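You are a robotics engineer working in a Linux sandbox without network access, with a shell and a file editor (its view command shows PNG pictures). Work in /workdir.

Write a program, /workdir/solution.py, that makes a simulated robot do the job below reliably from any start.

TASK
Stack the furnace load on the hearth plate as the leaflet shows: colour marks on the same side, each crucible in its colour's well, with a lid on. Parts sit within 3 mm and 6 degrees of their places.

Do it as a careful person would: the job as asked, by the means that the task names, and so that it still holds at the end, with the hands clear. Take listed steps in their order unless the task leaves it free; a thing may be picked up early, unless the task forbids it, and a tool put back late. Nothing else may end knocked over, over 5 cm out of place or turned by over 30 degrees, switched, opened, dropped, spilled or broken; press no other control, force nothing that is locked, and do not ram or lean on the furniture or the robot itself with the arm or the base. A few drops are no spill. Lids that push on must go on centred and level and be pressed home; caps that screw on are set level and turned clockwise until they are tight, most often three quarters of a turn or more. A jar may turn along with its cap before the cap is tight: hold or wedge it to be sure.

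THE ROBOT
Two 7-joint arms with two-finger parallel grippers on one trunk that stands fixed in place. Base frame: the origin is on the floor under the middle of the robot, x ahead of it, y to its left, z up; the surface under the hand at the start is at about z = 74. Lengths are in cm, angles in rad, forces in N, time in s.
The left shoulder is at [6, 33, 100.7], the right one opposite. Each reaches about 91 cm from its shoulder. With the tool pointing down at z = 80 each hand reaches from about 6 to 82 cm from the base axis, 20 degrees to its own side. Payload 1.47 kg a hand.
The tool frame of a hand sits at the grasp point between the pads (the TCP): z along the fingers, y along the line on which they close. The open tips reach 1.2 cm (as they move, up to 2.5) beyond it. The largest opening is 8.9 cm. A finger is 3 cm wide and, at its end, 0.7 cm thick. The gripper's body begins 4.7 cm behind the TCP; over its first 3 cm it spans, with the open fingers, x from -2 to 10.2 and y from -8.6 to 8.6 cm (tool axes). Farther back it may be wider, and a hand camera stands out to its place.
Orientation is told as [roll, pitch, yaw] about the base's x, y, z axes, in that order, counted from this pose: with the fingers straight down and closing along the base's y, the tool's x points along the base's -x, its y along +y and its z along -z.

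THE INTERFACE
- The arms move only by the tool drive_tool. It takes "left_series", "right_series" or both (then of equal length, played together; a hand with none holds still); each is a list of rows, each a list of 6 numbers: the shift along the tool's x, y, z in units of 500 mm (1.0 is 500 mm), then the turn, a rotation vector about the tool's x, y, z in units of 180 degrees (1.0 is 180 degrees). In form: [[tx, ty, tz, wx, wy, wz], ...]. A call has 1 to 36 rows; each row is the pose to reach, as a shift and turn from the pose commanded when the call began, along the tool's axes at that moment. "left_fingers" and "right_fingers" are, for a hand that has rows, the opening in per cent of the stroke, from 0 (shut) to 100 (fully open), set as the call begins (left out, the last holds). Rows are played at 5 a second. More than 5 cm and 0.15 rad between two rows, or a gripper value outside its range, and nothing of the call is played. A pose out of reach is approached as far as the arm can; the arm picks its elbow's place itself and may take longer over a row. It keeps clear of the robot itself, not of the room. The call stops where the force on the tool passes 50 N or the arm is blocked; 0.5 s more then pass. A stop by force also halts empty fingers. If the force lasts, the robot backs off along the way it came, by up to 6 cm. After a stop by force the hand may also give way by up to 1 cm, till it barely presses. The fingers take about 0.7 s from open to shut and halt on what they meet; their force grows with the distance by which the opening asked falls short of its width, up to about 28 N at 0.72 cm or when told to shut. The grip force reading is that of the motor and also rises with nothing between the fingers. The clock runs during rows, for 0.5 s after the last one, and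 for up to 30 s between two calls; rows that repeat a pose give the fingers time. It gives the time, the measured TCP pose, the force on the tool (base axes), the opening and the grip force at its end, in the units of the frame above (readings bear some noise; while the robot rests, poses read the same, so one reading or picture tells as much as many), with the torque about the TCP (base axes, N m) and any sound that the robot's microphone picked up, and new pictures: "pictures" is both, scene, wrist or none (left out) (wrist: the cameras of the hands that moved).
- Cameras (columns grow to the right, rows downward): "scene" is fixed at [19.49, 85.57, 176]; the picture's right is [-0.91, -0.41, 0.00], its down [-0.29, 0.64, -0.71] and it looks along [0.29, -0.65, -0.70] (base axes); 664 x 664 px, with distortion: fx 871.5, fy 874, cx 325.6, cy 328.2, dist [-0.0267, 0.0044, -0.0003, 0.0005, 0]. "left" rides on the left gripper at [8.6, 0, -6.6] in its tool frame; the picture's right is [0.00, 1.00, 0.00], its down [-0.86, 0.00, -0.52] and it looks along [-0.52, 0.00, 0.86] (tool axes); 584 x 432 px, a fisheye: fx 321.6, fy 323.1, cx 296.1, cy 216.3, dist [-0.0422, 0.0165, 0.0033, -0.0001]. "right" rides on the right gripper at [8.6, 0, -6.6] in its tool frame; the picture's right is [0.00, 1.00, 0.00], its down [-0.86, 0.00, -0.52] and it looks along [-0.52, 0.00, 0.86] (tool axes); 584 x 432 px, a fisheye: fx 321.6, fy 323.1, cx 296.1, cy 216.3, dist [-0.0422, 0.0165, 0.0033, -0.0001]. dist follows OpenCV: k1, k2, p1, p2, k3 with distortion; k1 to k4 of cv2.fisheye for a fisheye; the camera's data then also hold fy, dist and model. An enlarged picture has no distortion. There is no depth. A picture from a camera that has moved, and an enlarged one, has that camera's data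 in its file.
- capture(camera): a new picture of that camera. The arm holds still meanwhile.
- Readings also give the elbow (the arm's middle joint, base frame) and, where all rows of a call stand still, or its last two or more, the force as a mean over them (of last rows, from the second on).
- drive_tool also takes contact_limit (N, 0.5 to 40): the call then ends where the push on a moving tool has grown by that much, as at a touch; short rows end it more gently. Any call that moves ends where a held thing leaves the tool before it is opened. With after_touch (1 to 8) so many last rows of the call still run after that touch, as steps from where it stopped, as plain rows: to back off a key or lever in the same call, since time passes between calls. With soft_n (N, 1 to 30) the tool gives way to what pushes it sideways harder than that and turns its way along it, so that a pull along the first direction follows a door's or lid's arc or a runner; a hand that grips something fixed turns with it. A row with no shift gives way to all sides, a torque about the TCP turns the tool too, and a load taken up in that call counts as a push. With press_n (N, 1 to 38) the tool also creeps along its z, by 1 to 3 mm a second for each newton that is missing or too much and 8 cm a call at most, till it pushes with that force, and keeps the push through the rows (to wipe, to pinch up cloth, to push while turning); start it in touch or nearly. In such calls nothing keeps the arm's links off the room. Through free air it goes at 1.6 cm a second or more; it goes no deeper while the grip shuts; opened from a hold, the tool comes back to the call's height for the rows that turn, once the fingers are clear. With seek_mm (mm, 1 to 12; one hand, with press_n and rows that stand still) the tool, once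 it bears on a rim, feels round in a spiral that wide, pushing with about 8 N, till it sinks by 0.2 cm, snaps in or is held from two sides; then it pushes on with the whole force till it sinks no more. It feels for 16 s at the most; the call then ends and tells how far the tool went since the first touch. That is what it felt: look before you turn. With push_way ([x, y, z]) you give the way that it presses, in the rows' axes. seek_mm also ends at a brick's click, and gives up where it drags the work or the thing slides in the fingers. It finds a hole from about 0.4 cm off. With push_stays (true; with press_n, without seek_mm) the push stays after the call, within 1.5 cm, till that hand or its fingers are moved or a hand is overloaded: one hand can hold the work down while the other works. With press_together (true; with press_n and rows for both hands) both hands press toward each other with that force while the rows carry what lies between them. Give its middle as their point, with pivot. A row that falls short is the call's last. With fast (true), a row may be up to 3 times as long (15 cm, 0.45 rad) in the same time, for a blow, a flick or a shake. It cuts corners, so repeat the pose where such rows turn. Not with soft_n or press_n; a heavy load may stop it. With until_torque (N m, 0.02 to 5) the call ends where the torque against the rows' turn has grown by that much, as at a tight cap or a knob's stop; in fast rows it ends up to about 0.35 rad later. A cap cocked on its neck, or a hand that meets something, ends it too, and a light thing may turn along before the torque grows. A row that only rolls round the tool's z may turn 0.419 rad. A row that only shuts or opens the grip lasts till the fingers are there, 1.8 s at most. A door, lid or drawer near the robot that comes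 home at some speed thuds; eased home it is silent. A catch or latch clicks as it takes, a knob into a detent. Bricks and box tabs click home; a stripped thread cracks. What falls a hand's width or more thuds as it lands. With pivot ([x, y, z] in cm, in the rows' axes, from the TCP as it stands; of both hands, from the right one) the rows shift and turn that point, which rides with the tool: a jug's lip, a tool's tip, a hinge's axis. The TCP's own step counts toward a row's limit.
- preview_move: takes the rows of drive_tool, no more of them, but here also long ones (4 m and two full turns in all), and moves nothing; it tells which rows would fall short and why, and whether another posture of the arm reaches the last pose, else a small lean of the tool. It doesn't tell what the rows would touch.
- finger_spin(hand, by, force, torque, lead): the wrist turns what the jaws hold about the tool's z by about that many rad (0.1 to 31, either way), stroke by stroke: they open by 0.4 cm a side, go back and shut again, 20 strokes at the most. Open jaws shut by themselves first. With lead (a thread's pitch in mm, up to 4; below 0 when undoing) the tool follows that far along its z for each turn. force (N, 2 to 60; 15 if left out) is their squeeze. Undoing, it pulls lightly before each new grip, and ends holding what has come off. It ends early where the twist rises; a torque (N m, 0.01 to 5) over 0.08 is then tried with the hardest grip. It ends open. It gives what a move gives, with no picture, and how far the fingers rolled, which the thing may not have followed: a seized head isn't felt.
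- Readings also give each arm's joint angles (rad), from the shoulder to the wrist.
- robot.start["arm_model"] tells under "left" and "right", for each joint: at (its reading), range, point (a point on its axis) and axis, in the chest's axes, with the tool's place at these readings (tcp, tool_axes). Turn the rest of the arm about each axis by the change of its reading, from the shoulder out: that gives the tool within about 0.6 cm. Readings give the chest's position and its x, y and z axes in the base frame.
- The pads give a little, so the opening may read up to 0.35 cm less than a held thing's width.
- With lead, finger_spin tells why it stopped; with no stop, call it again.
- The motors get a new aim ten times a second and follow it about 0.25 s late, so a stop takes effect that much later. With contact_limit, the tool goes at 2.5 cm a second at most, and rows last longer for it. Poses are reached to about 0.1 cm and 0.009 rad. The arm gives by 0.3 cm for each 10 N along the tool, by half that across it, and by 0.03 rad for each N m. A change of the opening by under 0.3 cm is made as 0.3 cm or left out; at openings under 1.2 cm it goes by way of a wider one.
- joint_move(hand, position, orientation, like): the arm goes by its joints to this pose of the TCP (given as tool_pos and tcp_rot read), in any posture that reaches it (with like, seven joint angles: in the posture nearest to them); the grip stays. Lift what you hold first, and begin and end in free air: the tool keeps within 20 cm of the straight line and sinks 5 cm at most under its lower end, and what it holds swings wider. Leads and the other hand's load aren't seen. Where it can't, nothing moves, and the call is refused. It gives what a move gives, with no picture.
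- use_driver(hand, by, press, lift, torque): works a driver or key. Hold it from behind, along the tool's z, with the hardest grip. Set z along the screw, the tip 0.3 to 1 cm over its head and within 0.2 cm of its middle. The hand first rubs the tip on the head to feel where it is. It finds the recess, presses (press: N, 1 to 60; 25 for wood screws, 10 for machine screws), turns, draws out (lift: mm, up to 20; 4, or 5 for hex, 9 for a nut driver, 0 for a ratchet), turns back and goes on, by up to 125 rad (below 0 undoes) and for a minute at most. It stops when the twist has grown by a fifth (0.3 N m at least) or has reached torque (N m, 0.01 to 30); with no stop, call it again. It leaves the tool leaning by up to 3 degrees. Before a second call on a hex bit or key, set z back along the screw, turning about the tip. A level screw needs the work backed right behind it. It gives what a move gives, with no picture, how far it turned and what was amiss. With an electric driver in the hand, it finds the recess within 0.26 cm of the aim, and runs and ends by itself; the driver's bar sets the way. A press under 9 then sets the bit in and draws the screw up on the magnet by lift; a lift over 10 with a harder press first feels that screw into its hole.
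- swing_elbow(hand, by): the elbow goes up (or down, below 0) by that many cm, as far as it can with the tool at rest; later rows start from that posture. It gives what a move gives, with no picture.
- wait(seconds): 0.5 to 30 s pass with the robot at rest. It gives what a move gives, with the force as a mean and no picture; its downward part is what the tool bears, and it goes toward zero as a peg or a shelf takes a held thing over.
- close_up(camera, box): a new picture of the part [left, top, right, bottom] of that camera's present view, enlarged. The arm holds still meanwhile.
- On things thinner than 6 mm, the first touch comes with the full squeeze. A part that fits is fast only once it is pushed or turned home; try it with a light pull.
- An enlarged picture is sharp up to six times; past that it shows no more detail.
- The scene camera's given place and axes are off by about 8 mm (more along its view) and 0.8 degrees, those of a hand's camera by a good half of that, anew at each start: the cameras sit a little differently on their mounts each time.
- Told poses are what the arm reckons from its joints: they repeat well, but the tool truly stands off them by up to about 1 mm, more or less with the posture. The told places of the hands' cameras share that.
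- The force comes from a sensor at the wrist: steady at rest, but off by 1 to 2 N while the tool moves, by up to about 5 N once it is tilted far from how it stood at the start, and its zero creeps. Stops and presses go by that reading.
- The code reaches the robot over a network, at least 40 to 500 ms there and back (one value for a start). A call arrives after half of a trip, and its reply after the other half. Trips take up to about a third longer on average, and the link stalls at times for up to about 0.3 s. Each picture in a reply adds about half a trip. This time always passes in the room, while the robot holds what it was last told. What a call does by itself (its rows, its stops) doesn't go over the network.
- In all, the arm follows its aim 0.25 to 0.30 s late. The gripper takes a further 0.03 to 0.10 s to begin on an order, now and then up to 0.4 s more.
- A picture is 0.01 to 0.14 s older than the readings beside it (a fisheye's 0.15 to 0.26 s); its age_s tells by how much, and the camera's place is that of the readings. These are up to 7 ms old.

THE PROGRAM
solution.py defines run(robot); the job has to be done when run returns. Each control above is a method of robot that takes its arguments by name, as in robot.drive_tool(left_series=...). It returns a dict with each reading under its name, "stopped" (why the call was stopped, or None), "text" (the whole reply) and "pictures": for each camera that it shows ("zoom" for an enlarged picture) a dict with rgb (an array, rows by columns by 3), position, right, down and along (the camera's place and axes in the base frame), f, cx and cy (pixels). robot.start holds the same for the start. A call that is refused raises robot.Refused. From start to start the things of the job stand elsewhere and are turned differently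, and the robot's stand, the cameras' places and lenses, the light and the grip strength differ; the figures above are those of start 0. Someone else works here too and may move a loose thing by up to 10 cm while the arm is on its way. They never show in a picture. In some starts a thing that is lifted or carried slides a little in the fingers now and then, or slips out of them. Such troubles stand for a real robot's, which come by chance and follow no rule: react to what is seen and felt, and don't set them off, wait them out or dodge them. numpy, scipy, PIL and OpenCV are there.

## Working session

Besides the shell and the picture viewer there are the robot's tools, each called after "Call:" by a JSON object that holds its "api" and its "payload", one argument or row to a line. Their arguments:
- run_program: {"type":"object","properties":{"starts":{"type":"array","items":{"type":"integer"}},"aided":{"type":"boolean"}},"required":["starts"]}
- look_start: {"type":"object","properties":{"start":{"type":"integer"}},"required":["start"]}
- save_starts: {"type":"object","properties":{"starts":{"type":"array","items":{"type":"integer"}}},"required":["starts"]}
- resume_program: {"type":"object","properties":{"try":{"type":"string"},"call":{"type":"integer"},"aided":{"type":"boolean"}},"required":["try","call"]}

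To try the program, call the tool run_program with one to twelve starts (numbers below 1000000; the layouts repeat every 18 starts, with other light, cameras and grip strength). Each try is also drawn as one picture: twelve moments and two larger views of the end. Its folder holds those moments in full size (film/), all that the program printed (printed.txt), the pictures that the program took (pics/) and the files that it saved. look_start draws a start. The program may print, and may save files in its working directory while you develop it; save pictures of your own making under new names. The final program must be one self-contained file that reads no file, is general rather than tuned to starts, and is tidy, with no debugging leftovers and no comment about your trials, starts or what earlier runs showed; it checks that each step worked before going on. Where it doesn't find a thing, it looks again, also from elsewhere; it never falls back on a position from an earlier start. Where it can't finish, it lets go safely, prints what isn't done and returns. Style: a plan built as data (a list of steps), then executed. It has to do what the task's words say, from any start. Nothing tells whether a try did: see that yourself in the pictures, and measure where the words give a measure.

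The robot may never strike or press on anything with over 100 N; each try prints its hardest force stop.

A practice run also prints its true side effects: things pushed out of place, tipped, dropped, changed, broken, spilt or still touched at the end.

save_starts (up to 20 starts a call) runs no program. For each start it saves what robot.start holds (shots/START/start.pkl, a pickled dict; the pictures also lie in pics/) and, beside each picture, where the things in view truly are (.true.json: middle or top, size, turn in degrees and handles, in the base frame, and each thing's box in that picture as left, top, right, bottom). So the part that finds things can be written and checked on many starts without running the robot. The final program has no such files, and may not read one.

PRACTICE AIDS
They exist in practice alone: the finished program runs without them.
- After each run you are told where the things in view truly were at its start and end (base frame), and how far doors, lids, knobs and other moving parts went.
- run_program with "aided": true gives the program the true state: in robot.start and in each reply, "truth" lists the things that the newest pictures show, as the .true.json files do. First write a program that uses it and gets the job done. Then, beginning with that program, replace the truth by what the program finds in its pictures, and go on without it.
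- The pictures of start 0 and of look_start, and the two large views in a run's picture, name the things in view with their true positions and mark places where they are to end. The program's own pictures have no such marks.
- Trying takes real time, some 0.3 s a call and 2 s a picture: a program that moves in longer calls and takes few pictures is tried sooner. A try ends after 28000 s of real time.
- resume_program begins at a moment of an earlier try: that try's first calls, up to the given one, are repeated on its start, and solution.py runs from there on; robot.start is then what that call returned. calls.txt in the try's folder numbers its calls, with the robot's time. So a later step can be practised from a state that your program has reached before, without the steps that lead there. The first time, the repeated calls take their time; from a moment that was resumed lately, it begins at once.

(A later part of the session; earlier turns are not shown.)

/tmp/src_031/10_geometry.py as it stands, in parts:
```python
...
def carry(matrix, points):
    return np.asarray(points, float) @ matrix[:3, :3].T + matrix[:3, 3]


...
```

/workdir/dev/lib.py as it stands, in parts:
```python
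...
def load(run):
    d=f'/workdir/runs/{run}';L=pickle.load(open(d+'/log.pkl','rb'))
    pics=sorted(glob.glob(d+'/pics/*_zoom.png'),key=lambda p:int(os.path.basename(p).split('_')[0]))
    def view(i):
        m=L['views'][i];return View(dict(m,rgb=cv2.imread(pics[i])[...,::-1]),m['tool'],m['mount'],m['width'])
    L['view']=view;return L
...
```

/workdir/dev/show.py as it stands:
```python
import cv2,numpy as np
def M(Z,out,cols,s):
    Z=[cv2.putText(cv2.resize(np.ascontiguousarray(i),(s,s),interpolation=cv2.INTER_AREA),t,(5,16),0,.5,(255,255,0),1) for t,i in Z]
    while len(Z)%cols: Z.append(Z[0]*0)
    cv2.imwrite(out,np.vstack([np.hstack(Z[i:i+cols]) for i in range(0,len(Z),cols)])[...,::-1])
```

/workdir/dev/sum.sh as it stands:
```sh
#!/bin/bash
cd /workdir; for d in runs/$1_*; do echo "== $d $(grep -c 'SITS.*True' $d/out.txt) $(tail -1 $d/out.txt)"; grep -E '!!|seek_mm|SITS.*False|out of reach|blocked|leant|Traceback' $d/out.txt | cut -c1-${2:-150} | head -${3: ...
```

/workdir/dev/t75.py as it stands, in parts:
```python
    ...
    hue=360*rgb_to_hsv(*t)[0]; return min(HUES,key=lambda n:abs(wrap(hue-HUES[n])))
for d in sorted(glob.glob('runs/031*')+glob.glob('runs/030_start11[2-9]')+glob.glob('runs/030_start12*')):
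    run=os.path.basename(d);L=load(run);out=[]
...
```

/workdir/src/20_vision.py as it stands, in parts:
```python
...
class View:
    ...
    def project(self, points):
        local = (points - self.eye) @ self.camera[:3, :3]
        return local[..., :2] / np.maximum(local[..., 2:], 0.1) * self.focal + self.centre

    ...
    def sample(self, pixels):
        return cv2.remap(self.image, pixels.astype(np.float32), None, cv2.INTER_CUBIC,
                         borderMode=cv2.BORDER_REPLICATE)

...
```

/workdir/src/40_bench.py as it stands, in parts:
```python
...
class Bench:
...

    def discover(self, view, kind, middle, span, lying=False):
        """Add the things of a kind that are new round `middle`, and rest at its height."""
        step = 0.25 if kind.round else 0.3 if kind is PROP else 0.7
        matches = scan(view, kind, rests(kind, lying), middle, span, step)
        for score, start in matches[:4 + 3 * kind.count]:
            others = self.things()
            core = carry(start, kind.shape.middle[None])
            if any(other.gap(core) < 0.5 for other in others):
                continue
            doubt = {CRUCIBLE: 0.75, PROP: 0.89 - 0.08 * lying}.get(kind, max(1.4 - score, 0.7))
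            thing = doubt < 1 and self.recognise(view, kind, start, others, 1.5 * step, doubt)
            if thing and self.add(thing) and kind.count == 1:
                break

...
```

Call:
{"api": "run_program", "payload": {
  "starts": [133,134,135,136,137,138,139,140,141,142,143,144]
}}

```text
start 133: the program ran to its end; ended at 818 s after 404 calls; force stops 0; side effects: none; picture: runs/032_start133/film.png
truly, at the start (base frame, cm): hearth plate middle [61.2, -4.6, 75.5], turned -86.0 degrees; kiln shelf middle [75.1, -2.1, 75.1], turned -85.0 degrees; kiln prop middle [73.6, 29.6, 78.4], turned -2.0 degrees; kiln prop middle [75.8, -36.9, 78.4], turned -90.0 degrees; firing ring middle [70.0, 36.9, 75.0], turned -90.0 degrees; red powder crucible middle [70.0, 24.3, 76.4], turned -90.0 degrees; crucible lid middle [64.1, 26.3, 75.5], turned 91.0 degrees; green powder crucible middle [58.7, 24.8, 76.0], turned 103.0 degrees; crucible lid middle [68.6, 18.1, 75.5], turned -171.0 degrees; yellow powder crucible middle [70.0, -36.9, 76.4], turned -90.0 degrees; crucible lid middle [69.8, 30.0, 75.5], turned -101.0 degrees; blue powder crucible middle [63.8, -24.1, 76.4], turned -90.0 degrees; crucible lid middle [76.2, 17.9, 75.5], turned -90.0 degrees; black powder crucible middle [65.0, 31.3, 76.4], turned -168.0 degrees; crucible lid middle [63.8, -36.9, 75.5], turned -90.0 degrees; pink powder crucible middle [58.7, 16.6, 76.0], turned -114.0 degrees
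truly, at the end (base frame, cm): hearth plate middle [61.2, -4.6, 75.5], turned -86.0 degrees; kiln shelf middle [61.3, -4.6, 82.7], turned -86.0 degrees; kiln prop middle [60.4, 6.9, 79.2], turned -86.0 degrees; kiln prop middle [62.1, -16.1, 79.2], turned -86.0 degrees; firing ring middle [57.7, -4.9, 76.6], turned -130.0 degrees; red powder crucible middle [60.8, 2.5, 77.5], turned -145.0 degrees; crucible lid middle [60.8, 2.6, 86.7], turned 81.0 degrees; green powder crucible middle [61.1, -2.2, 77.5], turned 0.0 degrees; crucible lid middle [60.8, 2.5, 79.6], turned 148.0 degrees; yellow powder crucible middle [61.5, -7.0, 77.5], turned -150.0 degrees; crucible lid middle [61.1, -2.2, 86.7], turned -170.0 degrees; blue powder crucible middle [61.8, -11.7, 77.5], turned -55.0 degrees; crucible lid middle [61.9, -11.7, 86.7], turned -115.0 degrees; black powder crucible middle [60.8, 2.6, 84.6], turned -176.0 degrees; crucible lid middle [61.5, -6.9, 79.6], turned -70.0 degrees; pink powder crucible middle [61.1, -2.2, 84.6], turned -171.0 degrees

start 134: the program ran to its end; ended at 923 s after 402 calls; force stops 0; side effects: none; picture: runs/032_start134/film.png
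truly, at the start (base frame, cm): hearth plate middle [55.8, -9.4, 75.5], turned -84.0 degrees; kiln shelf middle [69.7, -8.7, 75.1], turned -86.0 degrees; kiln prop middle [73.8, 21.4, 78.4], turned 163.0 degrees; kiln prop middle [71.2, -42.1, 78.4], turned -84.0 degrees; firing ring middle [65.6, 32.8, 75.0], turned -91.0 degrees; red powder crucible middle [53.6, 19.6, 76.0], turned 73.0 degrees; crucible lid middle [53.6, 26.3, 75.1], turned 65.0 degrees; green powder crucible middle [59.3, 26.7, 76.4], turned -91.0 degrees; crucible lid middle [65.2, 13.8, 75.5], turned -91.0 degrees; yellow powder crucible middle [65.4, -42.7, 76.4], turned -84.0 degrees; crucible lid middle [67.4, 21.7, 75.5], turned -1.0 degrees; blue powder crucible middle [57.9, -30.7, 76.4], turned -84.0 degrees; crucible lid middle [71.4, 13.7, 75.5], turned -91.0 degrees; black powder crucible middle [59.0, 18.6, 76.4], turned -23.0 degrees; crucible lid middle [59.2, -43.4, 75.5], turned -84.0 degrees; pink powder crucible middle [65.4, 26.6, 76.4], turned -91.0 degrees
truly, at the end (base frame, cm): hearth plate middle [55.8, -9.4, 75.5], turned -84.0 degrees; kiln shelf middle [55.8, -9.4, 82.7], turned -84.0 degrees; kiln prop middle [54.6, 2.1, 79.2], turned 96.0 degrees; kiln prop middle [57.0, -20.9, 79.2], turned -84.0 degrees; firing ring middle [52.3, -9.7, 76.6], turned -176.0 degrees; red powder crucible middle [55.1, -2.3, 77.5], turned 17.0 degrees; crucible lid middle [55.6, -6.9, 86.7], turned -4.0 degrees; green powder crucible middle [55.5, -7.0, 77.5], turned 149.0 degrees; crucible lid middle [55.1, -2.3, 79.6], turned -130.0 degrees; yellow powder crucible middle [56.1, -11.8, 77.5], turned -119.0 degrees; crucible lid middle [55.2, -2.2, 86.7], turned -9.0 degrees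; blue powder crucible middle [56.6, -16.5, 77.5], turned -2.0 degrees; crucible lid middle [55.6, -7.1, 79.6], turned -115.0 degrees; black powder crucible middle [55.2, -2.3, 84.6], turned -47.0 degrees; crucible lid middle [56.6, -16.5, 86.7], turned -4.0 degrees; pink powder crucible middle [55.6, -6.9, 84.6], turned -177.0 degrees

start 135: the program ran to its end; ended at 796 s after 405 calls; force stops 0; side effects: none; picture: runs/032_start135/film.png
truly, at the start (base frame, cm): hearth plate middle [58.1, -13.4, 75.5], turned -98.0 degrees; kiln shelf middle [71.5, -13.0, 75.1], turned -90.0 degrees; kiln prop middle [71.3, 20.4, 78.4], turned -89.0 degrees; kiln prop middle [70.8, -46.9, 78.4], turned -90.0 degrees; firing ring middle [65.4, 26.5, 75.0], turned -89.0 degrees; red powder crucible middle [71.8, 15.8, 76.4], turned 61.0 degrees; crucible lid middle [53.8, 21.0, 75.1], turned -117.0 degrees; green powder crucible middle [64.9, 7.8, 76.4], turned -121.0 degrees; crucible lid middle [65.5, 18.5, 75.5], turned 9.0 degrees; yellow powder crucible middle [65.0, -46.9, 76.4], turned -90.0 degrees; crucible lid middle [53.8, 10.1, 75.1], turned 93.0 degrees; blue powder crucible middle [58.8, -34.1, 76.4], turned -90.0 degrees; crucible lid middle [73.8, 6.0, 75.5], turned -33.0 degrees; black powder crucible middle [59.5, 7.4, 76.4], turned -89.0 degrees; crucible lid middle [58.8, -46.9, 75.5], turned -90.0 degrees; pink powder crucible middle [60.8, 15.0, 76.4], turned 119.0 degrees
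truly, at the end (base frame, cm): hearth plate middle [58.1, -13.4, 75.5], turned -98.0 degrees; kiln shelf middle [58.2, -13.4, 82.7], turned -98.0 degrees; kiln prop middle [59.8, -2.0, 79.2], turned -98.0 degrees; kiln prop middle [56.5, -24.9, 79.2], turned -98.0 degrees; firing ring middle [54.5, -12.9, 76.6], turned -127.0 degrees; red powder crucible middle [59.2, -6.3, 77.5], turned -6.0 degrees; crucible lid middle [57.9, -15.7, 86.7], turned -157.0 degrees; green powder crucible middle [58.5, -11.1, 77.5], turned -96.0 degrees; crucible lid middle [59.3, -6.2, 86.7], turned -15.0 degrees; yellow powder crucible middle [57.9, -15.8, 77.5], turned -23.0 degrees; crucible lid middle [59.3, -6.3, 79.6], turned 100.0 degrees; blue powder crucible middle [57.1, -20.5, 77.5], turned -23.0 degrees; crucible lid middle [57.2, -20.5, 86.7], turned -71.0 degrees; black powder crucible middle [59.3, -6.2, 84.6], turned -100.0 degrees; crucible lid middle [58.6, -11.0, 86.7], turned -9.0 degrees; pink powder crucible middle [58.6, -11.0, 84.6], turned 127.0 degrees

start 136: the program ran to its end; ended at 759 s after 403 calls; force stops 0; side effects: none; picture: runs/032_start136/film.png
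truly, at the start (base frame, cm): hearth plate middle [59.8, -1.8, 75.5], turned 92.0 degrees; kiln shelf middle [71.5, -3.0, 75.1], turned -90.0 degrees; kiln prop middle [72.0, 31.7, 78.4], turned -109.0 degrees; kiln prop middle [70.2, -37.5, 78.4], turned -85.0 degrees; firing ring middle [65.0, 36.9, 75.0], turned -90.0 degrees; red powder crucible middle [72.5, 17.3, 76.4], turned -77.0 degrees; crucible lid middle [53.8, 28.9, 75.3], turned -134.0 degrees; green powder crucible middle [61.0, 30.4, 76.4], turned -20.0 degrees; crucible lid middle [65.0, 17.9, 75.5], turned -90.0 degrees; yellow powder crucible middle [64.4, -38.0, 76.4], turned -85.0 degrees; crucible lid middle [53.3, 22.7, 75.1], turned 100.0 degrees; blue powder crucible middle [57.1, -25.8, 76.4], turned -85.0 degrees; crucible lid middle [58.5, 16.1, 75.6], turned -126.0 degrees; black powder crucible middle [69.7, 22.9, 76.4], turned -44.0 degrees; crucible lid middle [58.2, -38.6, 75.5], turned -85.0 degrees; pink powder crucible middle [59.4, 25.5, 76.4], turned -23.0 degrees
truly, at the end (base frame, cm): hearth plate middle [59.8, -1.8, 75.5], turned 92.0 degrees; kiln shelf middle [59.8, -1.8, 82.7], turned 92.0 degrees; kiln prop middle [59.5, 9.8, 79.2], turned -88.0 degrees; kiln prop middle [60.2, -13.4, 79.2], turned -88.0 degrees; firing ring middle [63.3, -1.6, 76.6], turned -176.0 degrees; red powder crucible middle [60.1, -9.0, 77.5], turned -124.0 degrees; crucible lid middle [59.6, 5.5, 86.7], turned 151.0 degrees; green powder crucible middle [60.0, -4.2, 77.5], turned 179.0 degrees; crucible lid middle [60.0, -4.2, 79.6], turned -149.0 degrees; yellow powder crucible middle [59.7, 0.6, 77.5], turned -141.0 degrees; crucible lid middle [59.8, 0.6, 79.6], turned 57.0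 degrees; blue powder crucible middle [59.6, 5.4, 77.5], turned -174.0 degrees; crucible lid middle [59.6, 5.3, 79.6], turned 86.0 degrees; black powder crucible middle [60.0, -9.0, 84.6], turned -72.0 degrees; crucible lid middle [59.7, 0.7, 86.7], turned -22.0 degrees; pink powder crucible middle [59.9, -4.3, 84.6], turned -83.0 degrees

start 137: the program ran to its end; ended at 808 s after 415 calls; force stops 0; side effects: none; picture: runs/032_start137/film.png
truly, at the start (base frame, cm): hearth plate middle [63.5, -8.3, 75.5], turned -88.0 degrees; kiln shelf middle [76.5, -8.0, 75.1], turned -90.0 degrees; kiln prop middle [71.4, 23.1, 78.4], turned -96.0 degrees; kiln prop middle [73.9, -40.7, 78.4], turned -89.0 degrees; firing ring middle [70.0, 31.9, 75.0], turned -90.0 degrees; red powder crucible middle [71.7, 18.0, 76.4], turned -161.0 degrees; crucible lid middle [66.5, 26.2, 75.5], turned -94.0 degrees; green powder crucible middle [77.4, 25.9, 76.4], turned -165.0 degrees; crucible lid middle [70.0, 12.9, 75.5], turned -90.0 degrees; yellow powder crucible middle [68.1, -40.8, 76.4], turned -89.0 degrees; crucible lid middle [76.2, 19.3, 75.5], turned -90.0 degrees; blue powder crucible middle [61.7, -28.1, 76.4], turned -89.0 degrees; crucible lid middle [76.2, 12.9, 75.5], turned -90.0 degrees; black powder crucible middle [63.8, 12.9, 76.4], turned -90.0 degrees; crucible lid middle [61.9, -40.9, 75.5], turned -89.0 degrees; pink powder crucible middle [58.5, 24.6, 76.0], turned -50.0 degrees
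truly, at the end (base frame, cm): hearth plate middle [63.5, -8.3, 75.5], turned -88.0 degrees; kiln shelf middle [63.6, -8.2, 82.7], turned -88.0 degrees; kiln prop middle [63.1, 3.3, 79.2], turned -88.0 degrees; kiln prop middle [64.0, -19.9, 79.2], turned -88.0 degrees; firing ring middle [59.9, -8.4, 76.6], turned -131.0 degrees; red powder crucible middle [63.2, -1.1, 77.5], turned 96.0 degrees; crucible lid middle [63.3, -1.1, 86.7], turned -114.0 degrees; green powder crucible middle [63.4, -5.9, 77.5], turned 92.0 degrees; crucible lid middle [63.3, -1.1, 79.6], turned -133.0 degrees; yellow powder crucible middle [63.7, -10.6, 77.5], turned -144.0 degrees; crucible lid middle [63.9, -15.3, 86.7], turned -117.0 degrees; blue powder crucible middle [63.8, -15.4, 77.5], turned -27.0 degrees; crucible lid middle [63.8, -10.8, 86.7], turned -117.0 degrees; black powder crucible middle [63.3, -1.1, 84.6], turned -103.0 degrees; crucible lid middle [63.5, -5.8, 86.7], turned 2.0 degrees; pink powder crucible middle [63.5, -5.9, 84.6], turned -108.0 degrees
yellow crucible: the part is not between the fingers

start 138: the program ran to its end; ended at 910 s after 435 calls; force stops 0; side effects: none; picture: runs/032_start138/film.png
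truly, at the start (base frame, cm): hearth plate middle [63.8, -1.8, 75.5], turned -88.0 degrees; kiln shelf middle [76.5, -3.0, 75.1], turned -90.0 degrees; kiln prop middle [76.1, 24.1, 78.4], turned -163.0 degrees; kiln prop middle [75.5, -37.2, 78.4], turned -94.0 degrees; firing ring middle [70.0, 36.9, 75.0], turned -90.0 degrees; red powder crucible middle [58.6, 30.6, 76.0], turned 157.0 degrees; crucible lid middle [68.8, 24.8, 75.5], turned 55.0 degrees; green powder crucible middle [77.6, 31.3, 76.4], turned -116.0 degrees; crucible lid middle [70.0, 17.9, 75.5], turned -90.0 degrees; yellow powder crucible middle [69.7, -36.9, 76.4], turned -94.0 degrees; crucible lid middle [65.3, 19.0, 75.5], turned 80.0 degrees; blue powder crucible middle [64.3, -23.7, 76.4], turned -94.0 degrees; crucible lid middle [76.0, 16.1, 75.6], turned -94.0 degrees; black powder crucible middle [58.4, 22.3, 76.0], turned -129.0 degrees; crucible lid middle [63.5, -36.4, 75.5], turned -94.0 degrees; pink powder crucible middle [68.2, 30.6, 76.4], turned -107.0 degrees
truly, at the end (base frame, cm): hearth plate middle [63.8, -1.8, 75.5], turned -88.0 degrees; kiln shelf middle [63.8, -1.8, 82.7], turned -88.0 degrees; kiln prop middle [63.4, 9.8, 79.2], turned 92.0 degrees; kiln prop middle [64.1, -13.4, 79.2], turned -88.0 degrees; firing ring middle [60.2, -1.8, 76.6], turned -134.0 degrees; red powder crucible middle [63.6, 5.4, 77.5], turned -54.0 degrees; crucible lid middle [63.6, 5.4, 86.7], turned 37.0 degrees; green powder crucible middle [63.7, 0.6, 77.5], turned -53.0 degrees; crucible lid middle [63.7, 0.7, 79.6], turned -88.0 degrees; yellow powder crucible middle [63.9, -4.1, 77.5], turned -30.0 degrees; crucible lid middle [63.6, 5.3, 79.6], turned 97.0 degrees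; blue powder crucible middle [64.1, -9.0, 77.5], turned -32.0 degrees; crucible lid middle [63.8, 0.6, 86.7], turned -112.0 degrees; black powder crucible middle [63.6, 5.4, 84.6], turned -141.0 degrees; crucible lid middle [64.0, -8.9, 79.6], turned -33.0 degrees; pink powder crucible middle [63.8, 0.6, 84.6], turned -166.0 degrees
red crucible: the part slipped out of the fingers
red crucible: it found no way there; nothing moved

start 139: the program ran to its end; ended at 793 s after 399 calls; force stops 0; side effects: none; picture: runs/032_start139/film.png
truly, at the start (base frame, cm): hearth plate middle [62.6, -12.2, 75.5], turned -91.0 degrees; kiln shelf middle [76.5, -13.0, 75.1], turned -90.0 degrees; kiln prop middle [75.8, 20.7, 78.4], turned -90.0 degrees; kiln prop middle [74.2, -47.0, 78.4], turned -90.0 degrees; firing ring middle [70.0, 26.9, 75.0], turned -90.0 degrees; red powder crucible middle [75.9, 16.4, 76.4], turned -156.0 degrees; crucible lid middle [63.8, 14.3, 75.5], turned -90.0 degrees; green powder crucible middle [61.7, 19.5, 76.4], turned -162.0 degrees; crucible lid middle [72.0, 6.2, 75.6], turned 34.0 degrees; yellow powder crucible middle [68.4, -47.0, 76.4], turned -90.0 degrees; crucible lid middle [78.1, 7.3, 75.5], turned 174.0 degrees; blue powder crucible middle [62.2, -34.2, 76.4], turned -90.0 degrees; crucible lid middle [58.8, 11.9, 75.3], turned 143.0 degrees; black powder crucible middle [63.8, 7.9, 76.4], turned -90.0 degrees; crucible lid middle [62.2, -47.0, 75.5], turned -90.0 degrees; pink powder crucible middle [70.0, 20.7, 76.4], turned -90.0 degrees
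truly, at the end (base frame, cm): hearth plate middle [62.6, -12.2, 75.5], turned -91.0 degrees; kiln shelf middle [62.7, -12.2, 82.7], turned -91.0 degrees; kiln prop middle [62.8, -0.6, 79.2], turned -91.0 degrees; kiln prop middle [62.5, -23.8, 79.2], turned -91.0 degrees; firing ring middle [59.1, -12.2, 76.6], turned -136.0 degrees; red powder crucible middle [62.8, -5.0, 77.5], turned 128.0 degrees; crucible lid middle [62.6, -14.6, 86.7], turned -120.0 degrees; green powder crucible middle [62.7, -9.8, 77.5], turned 152.0 degrees; crucible lid middle [62.7, -9.8, 86.7], turned 18.0 degrees; yellow powder crucible middle [62.7, -14.6, 77.5], turned -135.0 degrees; crucible lid middle [62.7, -19.4, 86.7], turned 144.0 degrees; blue powder crucible middle [62.6, -19.4, 77.5], turned -14.0 degrees; crucible lid middle [62.9, -5.0, 79.6], turned 131.0 degrees; black powder crucible middle [62.8, -5.0, 84.6], turned -75.0 degrees; crucible lid middle [62.8, -4.9, 86.7], turned -60.0 degrees; pink powder crucible middle [62.7, -9.8, 84.6], turned -162.0 degrees

start 140: the program ran to its end; ended at 863 s after 416 calls; force stops 0; side effects: none; picture: runs/032_start140/film.png
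truly, at the start (base frame, cm): hearth plate middle [57.8, 5.9, 75.5], turned -98.0 degrees; kiln shelf middle [71.5, 7.0, 75.1], turned -90.0 degrees; kiln prop middle [69.5, 39.0, 78.4], turned 157.0 degrees; kiln prop middle [69.9, -27.8, 78.4], turned -94.0 degrees; firing ring middle [65.0, 46.9, 75.0], turned -90.0 degrees; red powder crucible middle [65.0, 34.3, 76.4], turned -90.0 degrees; crucible lid middle [58.8, 34.3, 75.5], turned -90.0 degrees; green powder crucible middle [58.8, 40.7, 76.4], turned -90.0 degrees; crucible lid middle [70.3, 32.7, 75.5], turned -53.0 degrees; yellow powder crucible middle [64.1, -27.5, 76.4], turned -94.0 degrees; crucible lid middle [53.8, 26.3, 75.3], turned 146.0 degrees; blue powder crucible middle [58.7, -14.3, 76.4], turned -94.0 degrees; crucible lid middle [71.2, 27.9, 75.5], turned -90.0 degrees; black powder crucible middle [64.2, 28.7, 76.4], turned -70.0 degrees; crucible lid middle [57.9, -27.1, 75.5], turned -94.0 degrees; pink powder crucible middle [65.0, 40.7, 76.4], turned -90.0 degrees
truly, at the end (base frame, cm): hearth plate middle [57.8, 5.9, 75.5], turned -98.0 degrees; kiln shelf middle [57.9, 5.8, 82.7], turned -98.0 degrees; kiln prop middle [59.5, 17.4, 79.2], turned 82.0 degrees; kiln prop middle [56.2, -5.6, 79.2], turned -98.0 degrees; firing ring middle [54.3, 6.4, 76.6], turned -143.0 degrees; red powder crucible middle [58.9, 13.0, 77.5], turned 172.0 degrees; crucible lid middle [59.0, 12.9, 86.7], turned -111.0 degrees; green powder crucible middle [58.2, 8.3, 77.5], turned -41.0 degrees; crucible lid middle [56.8, -1.3, 86.7], turned -122.0 degrees; yellow powder crucible middle [57.5, 3.6, 77.5], turned 17.0 degrees; crucible lid middle [58.9, 13.0, 79.6], turned 138.0 degrees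; blue powder crucible middle [56.9, -1.2, 77.5], turned -58.0 degrees; crucible lid middle [58.2, 8.2, 86.7], turned -173.0 degrees; black powder crucible middle [58.9, 12.9, 84.6], turned -93.0 degrees; crucible lid middle [57.6, 3.6, 86.7], turned -28.0 degrees; pink powder crucible middle [58.2, 8.2, 84.6], turned -160.0 degrees
shelf: the part slipped out of the fingers

start 141: the program ran to its end; ended at 915 s after 398 calls; force stops 0; side effects: none; picture: runs/032_start141/film.png
truly, at the start (base frame, cm): hearth plate middle [56.2, -7.2, 75.5], turned -85.0 degrees; kiln shelf middle [71.5, -8.0, 75.1], turned -90.0 degrees; kiln prop middle [70.9, 25.5, 78.4], turned -90.0 degrees; kiln prop middle [70.0, -40.8, 78.4], turned -91.0 degrees; firing ring middle [65.1, 31.7, 75.0], turned -90.0 degrees; red powder crucible middle [63.5, 18.7, 76.4], turned 20.0 degrees; crucible lid middle [65.7, 26.4, 75.5], turned -10.0 degrees; green powder crucible middle [58.9, 25.6, 76.4], turned -90.0 degrees; crucible lid middle [65.0, 12.7, 75.5], turned -90.0 degrees; yellow powder crucible middle [64.2, -40.7, 76.4], turned -91.0 degrees; crucible lid middle [70.1, 21.6, 75.5], turned -166.0 degrees; blue powder crucible middle [58.2, -27.8, 76.4], turned -91.0 degrees; crucible lid middle [73.5, 10.8, 75.6], turned 134.0 degrees; black powder crucible middle [53.3, 25.2, 76.0], turned 28.0 degrees; crucible lid middle [58.0, -40.6, 75.5], turned -91.0 degrees; pink powder crucible middle [58.1, 13.0, 76.4], turned 54.0 degrees
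truly, at the end (base frame, cm): hearth plate middle [56.2, -7.2, 75.5], turned -85.0 degrees; kiln shelf middle [56.2, -7.1, 82.7], turned -85.0 degrees; kiln prop middle [55.2, 4.4, 79.2], turned -85.0 degrees; kiln prop middle [57.1, -18.7, 79.2], turned -85.0 degrees; firing ring middle [52.6, -7.4, 76.6], turned -102.0 degrees; red powder crucible middle [55.6, 0.0, 77.5], turned -38.0 degrees; crucible lid middle [56.0, -4.8, 86.7], turned -82.0 degrees; green powder crucible middle [56.0, -4.8, 77.5], turned 153.0 degrees; crucible lid middle [55.6, -0.1, 79.6], turned -130.0 degrees; yellow powder crucible middle [56.4, -9.6, 77.5], turned -145.0 degrees; crucible lid middle [55.7, 0.0, 86.7], turned -176.0 degrees; blue powder crucible middle [56.7, -14.3, 77.5], turned -9.0 degrees; crucible lid middle [56.7, -14.3, 86.7], turned 138.0 degrees; black powder crucible middle [55.6, 0.1, 84.6], turned 6.0 degrees; crucible lid middle [56.4, -9.5, 86.7], turned -10.0 degrees; pink powder crucible middle [56.0, -4.8, 84.6], turned 42.0 degrees

start 142: the program ran to its end; ended at 747 s after 402 calls; force stops 0; side effects: none; picture: runs/032_start142/film.png
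truly, at the start (base frame, cm): hearth plate middle [56.7, -4.6, 75.5], turned -89.0 degrees; kiln shelf middle [69.3, -3.6, 75.1], turned -94.0 degrees; kiln prop middle [73.5, 30.4, 78.4], turned 0.0 degrees; kiln prop middle [70.9, -37.4, 78.4], turned -87.0 degrees; firing ring middle [65.0, 36.9, 75.0], turned -90.0 degrees; red powder crucible middle [73.3, 24.1, 76.4], turned 128.0 degrees; crucible lid middle [58.8, 24.3, 75.5], turned -90.0 degrees; green powder crucible middle [58.8, 30.7, 76.4], turned -90.0 degrees; crucible lid middle [65.2, 16.2, 75.6], turned 71.0 degrees; yellow powder crucible middle [65.1, -37.7, 76.4], turned -87.0 degrees; crucible lid middle [53.8, 16.2, 75.3], turned -67.0 degrees; blue powder crucible middle [58.2, -25.3, 76.4], turned -87.0 degrees; crucible lid middle [73.5, 18.5, 75.6], turned 129.0 degrees; black powder crucible middle [53.2, 28.2, 76.0], turned -179.0 degrees; crucible lid middle [58.9, -38.1, 75.5], turned -87.0 degrees; pink powder crucible middle [63.5, 29.0, 76.4], turned 1.0 degrees
truly, at the end (base frame, cm): hearth plate middle [56.7, -4.6, 75.5], turned -89.0 degrees; kiln shelf middle [56.8, -4.6, 82.7], turned -89.0 degrees; kiln prop middle [56.5, 7.0, 79.2], turned -89.0 degrees; kiln prop middle [57.0, -16.1, 79.2], turned -89.0 degrees; firing ring middle [53.1, -4.6, 76.6], turned -177.0 degrees; red powder crucible middle [56.6, 2.7, 77.5], turned 52.0 degrees; crucible lid middle [56.8, 2.6, 86.7], turned -104.0 degrees; green powder crucible middle [56.7, -2.2, 77.5], turned 148.0 degrees; crucible lid middle [56.7, -2.2, 79.6], turned 13.0 degrees; yellow powder crucible middle [56.8, -6.9, 77.5], turned -25.0 degrees; crucible lid middle [56.6, 2.7, 79.6], turned -126.0 degrees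; blue powder crucible middle [56.9, -11.8, 77.5], turned -28.0 degrees; crucible lid middle [56.8, -2.3, 86.7], turned 55.0 degrees; black powder crucible middle [56.7, 2.6, 84.6], turned 155.0 degrees; crucible lid middle [57.0, -11.8, 86.7], turned -56.0 degrees; pink powder crucible middle [56.8, -2.3, 84.6], turned -59.0 degrees

start 143: the program ran to its end; ended at 993 s after 448 calls; force stops 0; side effects: none; picture: runs/032_start143/film.png
truly, at the start (base frame, cm): hearth plate middle [62.8, 2.1, 75.5], turned -83.0 degrees; kiln shelf middle [76.5, 2.0, 75.1], turned -90.0 degrees; kiln prop middle [75.8, 35.7, 78.4], turned -90.0 degrees; kiln prop middle [74.1, -32.2, 78.4], turned -97.0 degrees; firing ring middle [70.0, 41.9, 75.0], turned -90.0 degrees; red powder crucible middle [58.6, 23.9, 76.0], turned 101.0 degrees; crucible lid middle [64.7, 28.1, 75.5], turned -112.0 degrees; green powder crucible middle [64.7, 33.7, 76.4], turned -37.0 degrees; crucible lid middle [58.8, 33.8, 75.3], turned 12.0 degrees; yellow powder crucible middle [68.3, -31.5, 76.4], turned -97.0 degrees; crucible lid middle [74.4, 29.5, 75.5], turned -77.0 degrees; blue powder crucible middle [63.7, -18.1, 76.4], turned -97.0 degrees; crucible lid middle [72.2, 21.5, 75.5], turned 96.0 degrees; black powder crucible middle [66.0, 22.6, 76.4], turned -23.0 degrees; crucible lid middle [62.2, -30.8, 75.5], turned -97.0 degrees; pink powder crucible middle [70.0, 35.7, 76.4], turned -90.0 degrees
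truly, at the end (base frame, cm): hearth plate middle [62.8, 2.1, 75.5], turned -83.0 degrees; kiln shelf middle [63.0, 2.1, 82.7], turned -83.0 degrees; kiln prop middle [64.3, -9.4, 79.2], turned 97.0 degrees; kiln prop middle [61.5, 13.6, 79.2], turned -83.0 degrees; firing ring middle [59.3, 1.7, 76.6], turned -128.0 degrees; red powder crucible middle [62.0, 9.2, 77.5], turned 34.0 degrees; crucible lid middle [62.6, 4.3, 79.6], turned -164.0 degrees; green powder crucible middle [62.6, 4.4, 77.5], turned -150.0 degrees; crucible lid middle [62.6, 4.4, 86.7], turned -42.0 degrees; yellow powder crucible middle [63.1, -0.3, 77.5], turned -150.0 degrees; crucible lid middle [62.2, 9.3, 86.7], turned -102.0 degrees; blue powder crucible middle [63.7, -5.1, 77.5], turned -44.0 degrees; crucible lid middle [62.0, 9.2, 79.6], turned 57.0 degrees; black powder crucible middle [62.1, 9.2, 84.6], turned -56.0 degrees; crucible lid middle [63.7, -5.1, 79.6], turned -31.0 degrees; pink powder crucible middle [62.7, 4.4, 84.6], turned -166.0 degrees
first prop: the part slipped out of the fingers

start 144: the program ran to its end; ended at 806 s after 405 calls; force stops 0; side effects: none; picture: runs/032_start144/film.png
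truly, at the start (base frame, cm): hearth plate middle [55.9, -3.4, 75.5], turned -93.0 degrees; kiln shelf middle [71.3, -2.2, 75.1], turned -91.0 degrees; kiln prop middle [70.8, 30.7, 78.4], turned -90.0 degrees; kiln prop middle [69.9, -37.9, 78.4], turned -93.0 degrees; firing ring middle [65.0, 36.9, 75.0], turned -90.0 degrees; red powder crucible middle [70.4, 17.6, 76.4], turned -87.0 degrees; crucible lid middle [53.2, 27.9, 75.1], turned 105.0 degrees; green powder crucible middle [58.8, 30.7, 76.4], turned -90.0 degrees; crucible lid middle [65.0, 17.9, 75.5], turned -90.0 degrees; yellow powder crucible middle [64.1, -37.6, 76.4], turned -93.0 degrees; crucible lid middle [53.8, 14.2, 75.3], turned -89.0 degrees; blue powder crucible middle [58.5, -24.5, 76.4], turned -93.0 degrees; crucible lid middle [72.1, 24.3, 75.5], turned 126.0 degrees; black powder crucible middle [65.8, 25.3, 76.4], turned 25.0 degrees; crucible lid middle [57.9, -37.3, 75.5], turned -93.0 degrees; pink powder crucible middle [59.3, 18.3, 76.4], turned 156.0 degrees
truly, at the end (base frame, cm): hearth plate middle [55.9, -3.4, 75.5], turned -93.0 degrees; kiln shelf middle [56.0, -3.3, 82.7], turned -93.0 degrees; kiln prop middle [56.6, 8.2, 79.2], turned -93.0 degrees; kiln prop middle [55.3, -14.9, 79.2], turned -93.0 degrees; firing ring middle [52.4, -3.1, 76.6], turned -123.0 degrees; red powder crucible middle [56.4, 3.8, 77.5], turned -150.0 degrees; crucible lid middle [56.5, 3.8, 86.7], turned 86.0 degrees; green powder crucible middle [56.1, -1.0, 77.5], turned 148.0 degrees; crucible lid middle [56.2, -1.1, 79.6], turned -138.0 degrees; yellow powder crucible middle [55.8, -5.8, 77.5], turned -35.0 degrees; crucible lid middle [56.4, 3.8, 79.6], turned -106.0 degrees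; blue powder crucible middle [55.5, -10.5, 77.5], turned -36.0 degrees; crucible lid middle [56.2, -1.0, 86.7], turned 77.0 degrees; black powder crucible middle [56.5, 3.8, 84.6], turned 7.0 degrees; crucible lid middle [55.6, -10.5, 86.7], turned -35.0 degrees; pink powder crucible middle [56.2, -1.0, 84.6], turned 111.0 degrees
```

```bash
cd /workdir; dev/sum.sh 032; sed -n '/STEP red crucible/,/STEP green/p' runs/032_start138/out.txt | cut -c1-220 | head -90; cat > dev/t76.py <<'E'
import sys; sys.path.insert(0,'dev')
from lib import *
Z=[]
for d in sorted(glob.glob('runs/031*')+glob.glob('runs/032*')):
    run=os.path.basename(d);L=load(run);out=[]
    if int(run[9:]) in (100,) or int(run[9:])>139: continue
    F=[f for f in L['fits'] if f['kind']=='shelf' and f['support']>.85 and 'scout' in f['who']+['scout']*('discover' in f['who'])]
    f=max(F,key=lambda f:f['support']*f['share']);v=L['view'](f['view'])
    xs,ys=np.meshgrid(np.linspace(-11,11,440),np.linspace(3,-3.5,130))
    P=carry(f['pose'],np.stack([xs,ys,0*xs],-1))
    im=v.sample(v.project(P)).clip(0,255).astype(np.uint8);cv2.putText(im,str(int(run[9:])%18),(3,15),0,.5,(0,0,255));Z.append(im)
Z+=[Z[0]*0]*(-len(Z)%3)
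cv2.imwrite('v/a.png',np.vstack([np.hstack(Z[i:i+3]) for i in range(0,len(Z),3)])[...,::-1])
E
python3 dev/t76.py
```

```text
== runs/032_start133 31  817.6 cpu 121.017872986
== runs/032_start134 31  922.4 cpu 119.234378816
== runs/032_start135 31  795.9 cpu 119.90325770199999
== runs/032_start136 31  759.4 cpu 112.095900747
== runs/032_start137 31  807.7 cpu 123.512868972
 298.0 !! put the part is not between the fingers
== runs/032_start138 34  909.4 cpu 150.817074487
 253.0 !! put the part slipped out of the fingers
 303.6 !! set aside
== runs/032_start139 31  793.2 cpu 110.26321188
== runs/032_start140 38  862.4 cpu 124.20337453
 537.1 !! put the part slipped out of the fingers
== runs/032_start141 31  914.8 cpu 108.063827104
== runs/032_start142 31  746.8 cpu 118.226922389
== runs/032_start143 31  993.4 cpu 197.40856512899998
 136.5 !! put the part slipped out of the fingers
 227.5 !! set aside
 261.7 !! set aside
== runs/032_start144 31  805.5 cpu 126.553925029
 235.2 == STEP red crucible
 235.2   grasp left True [58.66 30.61 74.33|0.2 -0.0 -0.0] tool [ 0. -0. -0.] w 2.7 cost 2.0
 246.2   c101 left {'contact_limit': 4} [58.69, 30.62, 79.25] w 3.84 F [-0.1, -0.2, 0.2]  
 246.2     v31 measure crucible [58.65 30.62 74.21|-0.6 -0.0 0.0] d [-0.42  0.01 -0.51] tool [-0.05  0.02  5.04] s0.94 sh1.00
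 246.2     v31 measure crucible [58.63 30.62 74.18|-1.3 -0.0 0.0] d [-0.07  0.02 -0.13] tool [-0.07  0.02  5.07] s0.95 sh1.00
 247.9   c103 left {'contact_limit': 4} [58.79, 30.65, 78.51] w 3.84 F [-0.1, -0.1, 0.1]  
 249.4   c104 left {'left_fingers': 0.0} [58.77, 30.64, 78.5] w 2.67 F [0.0, -0.1, -0.2]  
 251.1   c105 left {} [58.71, 30.63, 88.32] w 0.0 F [0.0, 0.2, -0.6] stopped in row 4 (left hand): the held thing left the tool; the commanded pose is now the measured one 
 253.0   v32 refresh gone new red(43.5,29.2,t88)
 253.0 !! put the part slipped out of the fingers
 253.0 == SURVEY
 282.2   SITS first prop True [0.02 0.09 0.11|0.2 0.2 -0.2] s0.94 sh0.78
 282.2   SITS second prop True [0.02 0.00 0.10|179.5 0.7 0.5] s0.99 sh0.78
 282.2   SITS firing ring True [-0.04 -0.09 -0.03|45.1 0.3 -0.6] s0.99 sh0.92
 282.2   plate [63.78 -1.76 76.18|-88.1 0.0 0.0]
 282.2 == STEP red crucible
 282.2   grasp left False [43.51 29.20 75.58|107.8 88.0 0.0] tool [116.  27.  17.] w 2.7 cost 26.8
 300.3   c117 left {'contact_limit': 4} [42.46, 32.7, 78.11] w 3.81 F [0.4, 0.0, 0.2]  
 300.3     v36 measure crucible [43.17 29.10 75.43|108.6 88.0 0.0] d [ 0.36 -1.29 -0.55] tool [-1.96  0.22  4.1 ] s0.96 sh1.00
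 300.3     v36 measure crucible [43.17 29.08 75.42|108.6 88.0 0.0] d [ 0.04 -0.18 -0.15] tool [-1.97  0.22  4.11] s0.96 sh1.00
 302.1   c119 left {'contact_limit': 4} [42.43, 32.8, 77.61] w 3.81 F [-0.1, 0.2, 0.7] TOUCH 
 303.6   c120 left {'left_fingers': 0.0} [42.48, 32.9, 77.6] w 2.73 F [0.5, -0.2, 0.2]  
 303.6 !! set aside
 320.6   c124 left {'contact_limit': 4} [51.75, -0.16, 78.66] w 2.73 F [0.5, 0.3, -0.1]  
 322.5   c125 left {'contact_limit': 4} [51.73, -0.18, 78.07] w 2.73 F [0.6, 0.5, 0.6] TOUCH 
 324.0   c126 left {'left_fingers': 39.662921348314605} [51.73, -0.17, 78.07] w 3.51 F [0.4, 0.1, 0.4]  
 325.5   grasp left True [51.81 -2.16 74.60|-103.0 -0.1 0.1] tool [-43.  -0.  -0.] w 2.7 cost 1.2
 335.1   unwind left [ -26.   56.  -19.   30. -164.  -95.  174.]
 335.1 == STEP red crucible
 335.1   grasp left True [51.81 -2.16 74.60|-103.0 -0.1 0.1] tool [-43.  -0.  -0.] w 2.7 cost 1.2
 337.3   unwind left [ -26.   56.  -19.   30. -164.  -95.  174.]
 343.4    -> [-34.  12.   4. 100.  -1.  68.   0.] [52.02 59.94 98.30|29.9 -0.1 -0.1]
 352.8   c135 left {'contact_limit': 4} [51.88, -2.29, 79.22] w 3.81 F [-0.2, -0.1, -0.3]  
 352.8     v38 measure crucible [51.81 -2.28 74.21|-101.7 0.0 -0.0] d [-0.3   0.25 -0.51] tool [-0.08  0.03  5.01] s0.97 sh1.00
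 352.8     v38 measure crucible [51.80 -2.27 74.19|-102.5 -0.0 -0.0] d [-0.05  0.03 -0.13] tool [-0.1   0.03  5.03] s0.97 sh1.00
 354.5   c137 left {'contact_limit': 4} [51.98, -2.34, 78.52] w 3.81 F [-0.3, 0.0, 0.2]  
 356.0   c138 left {'left_fingers': 0.0} [51.98, -2.34, 78.54] w 2.67 F [-0.3, -0.1, 0.5]  
 359.7     v39 grip [-0.18 0.01 4.34|60.2 0.2 -0.4] d [-0.03  0.09 -0.11] s0.95 rival 0.41 
 359.7     v39 sight_base plate [63.83 -1.74 76.13|-88.0 0.0 0.0] d [ 0.05  0.02 -0.04] tool [ 6.9   1.97 12.73] s1.00 sh0.53
 364.5   c142 left {'contact_limit': 4} [63.62, 5.26, 81.44] w 2.67 F [-0.4, -0.2, -0.3]  
 364.5     v40 grip [-0.20 0.01 4.36|60.2 0.3 -0.5] d [-0.01  0.02 -0.02] s0.99 rival 0.46 
 364.5     v40 sight_base plate [63.84 -1.73 76.15|-88.0 0.0 0.0] d [0.01 0.01 0.02] tool [6.75 1.87 5.27] s0.90 sh0.25
 368.3   c145 left {'contact_limit': 4} [63.65, 5.21, 80.04] w 2.67 F [0.0, 0.1, 0.8] TOUCH 
 368.3   SHORT red crucible [ 0.03 -0.07  0.03]
 369.8   c146 left {'left_fingers': 38.98876404494382} [63.65, 5.21, 80.04] w 3.45 F [-0.3, 0.0, 0.3]  
 371.1   SITS red crucible True [0.03 0.03 0.07|-45.3 0.2 0.1] s0.93 sh0.85
 371.1 == STEP green crucible
```

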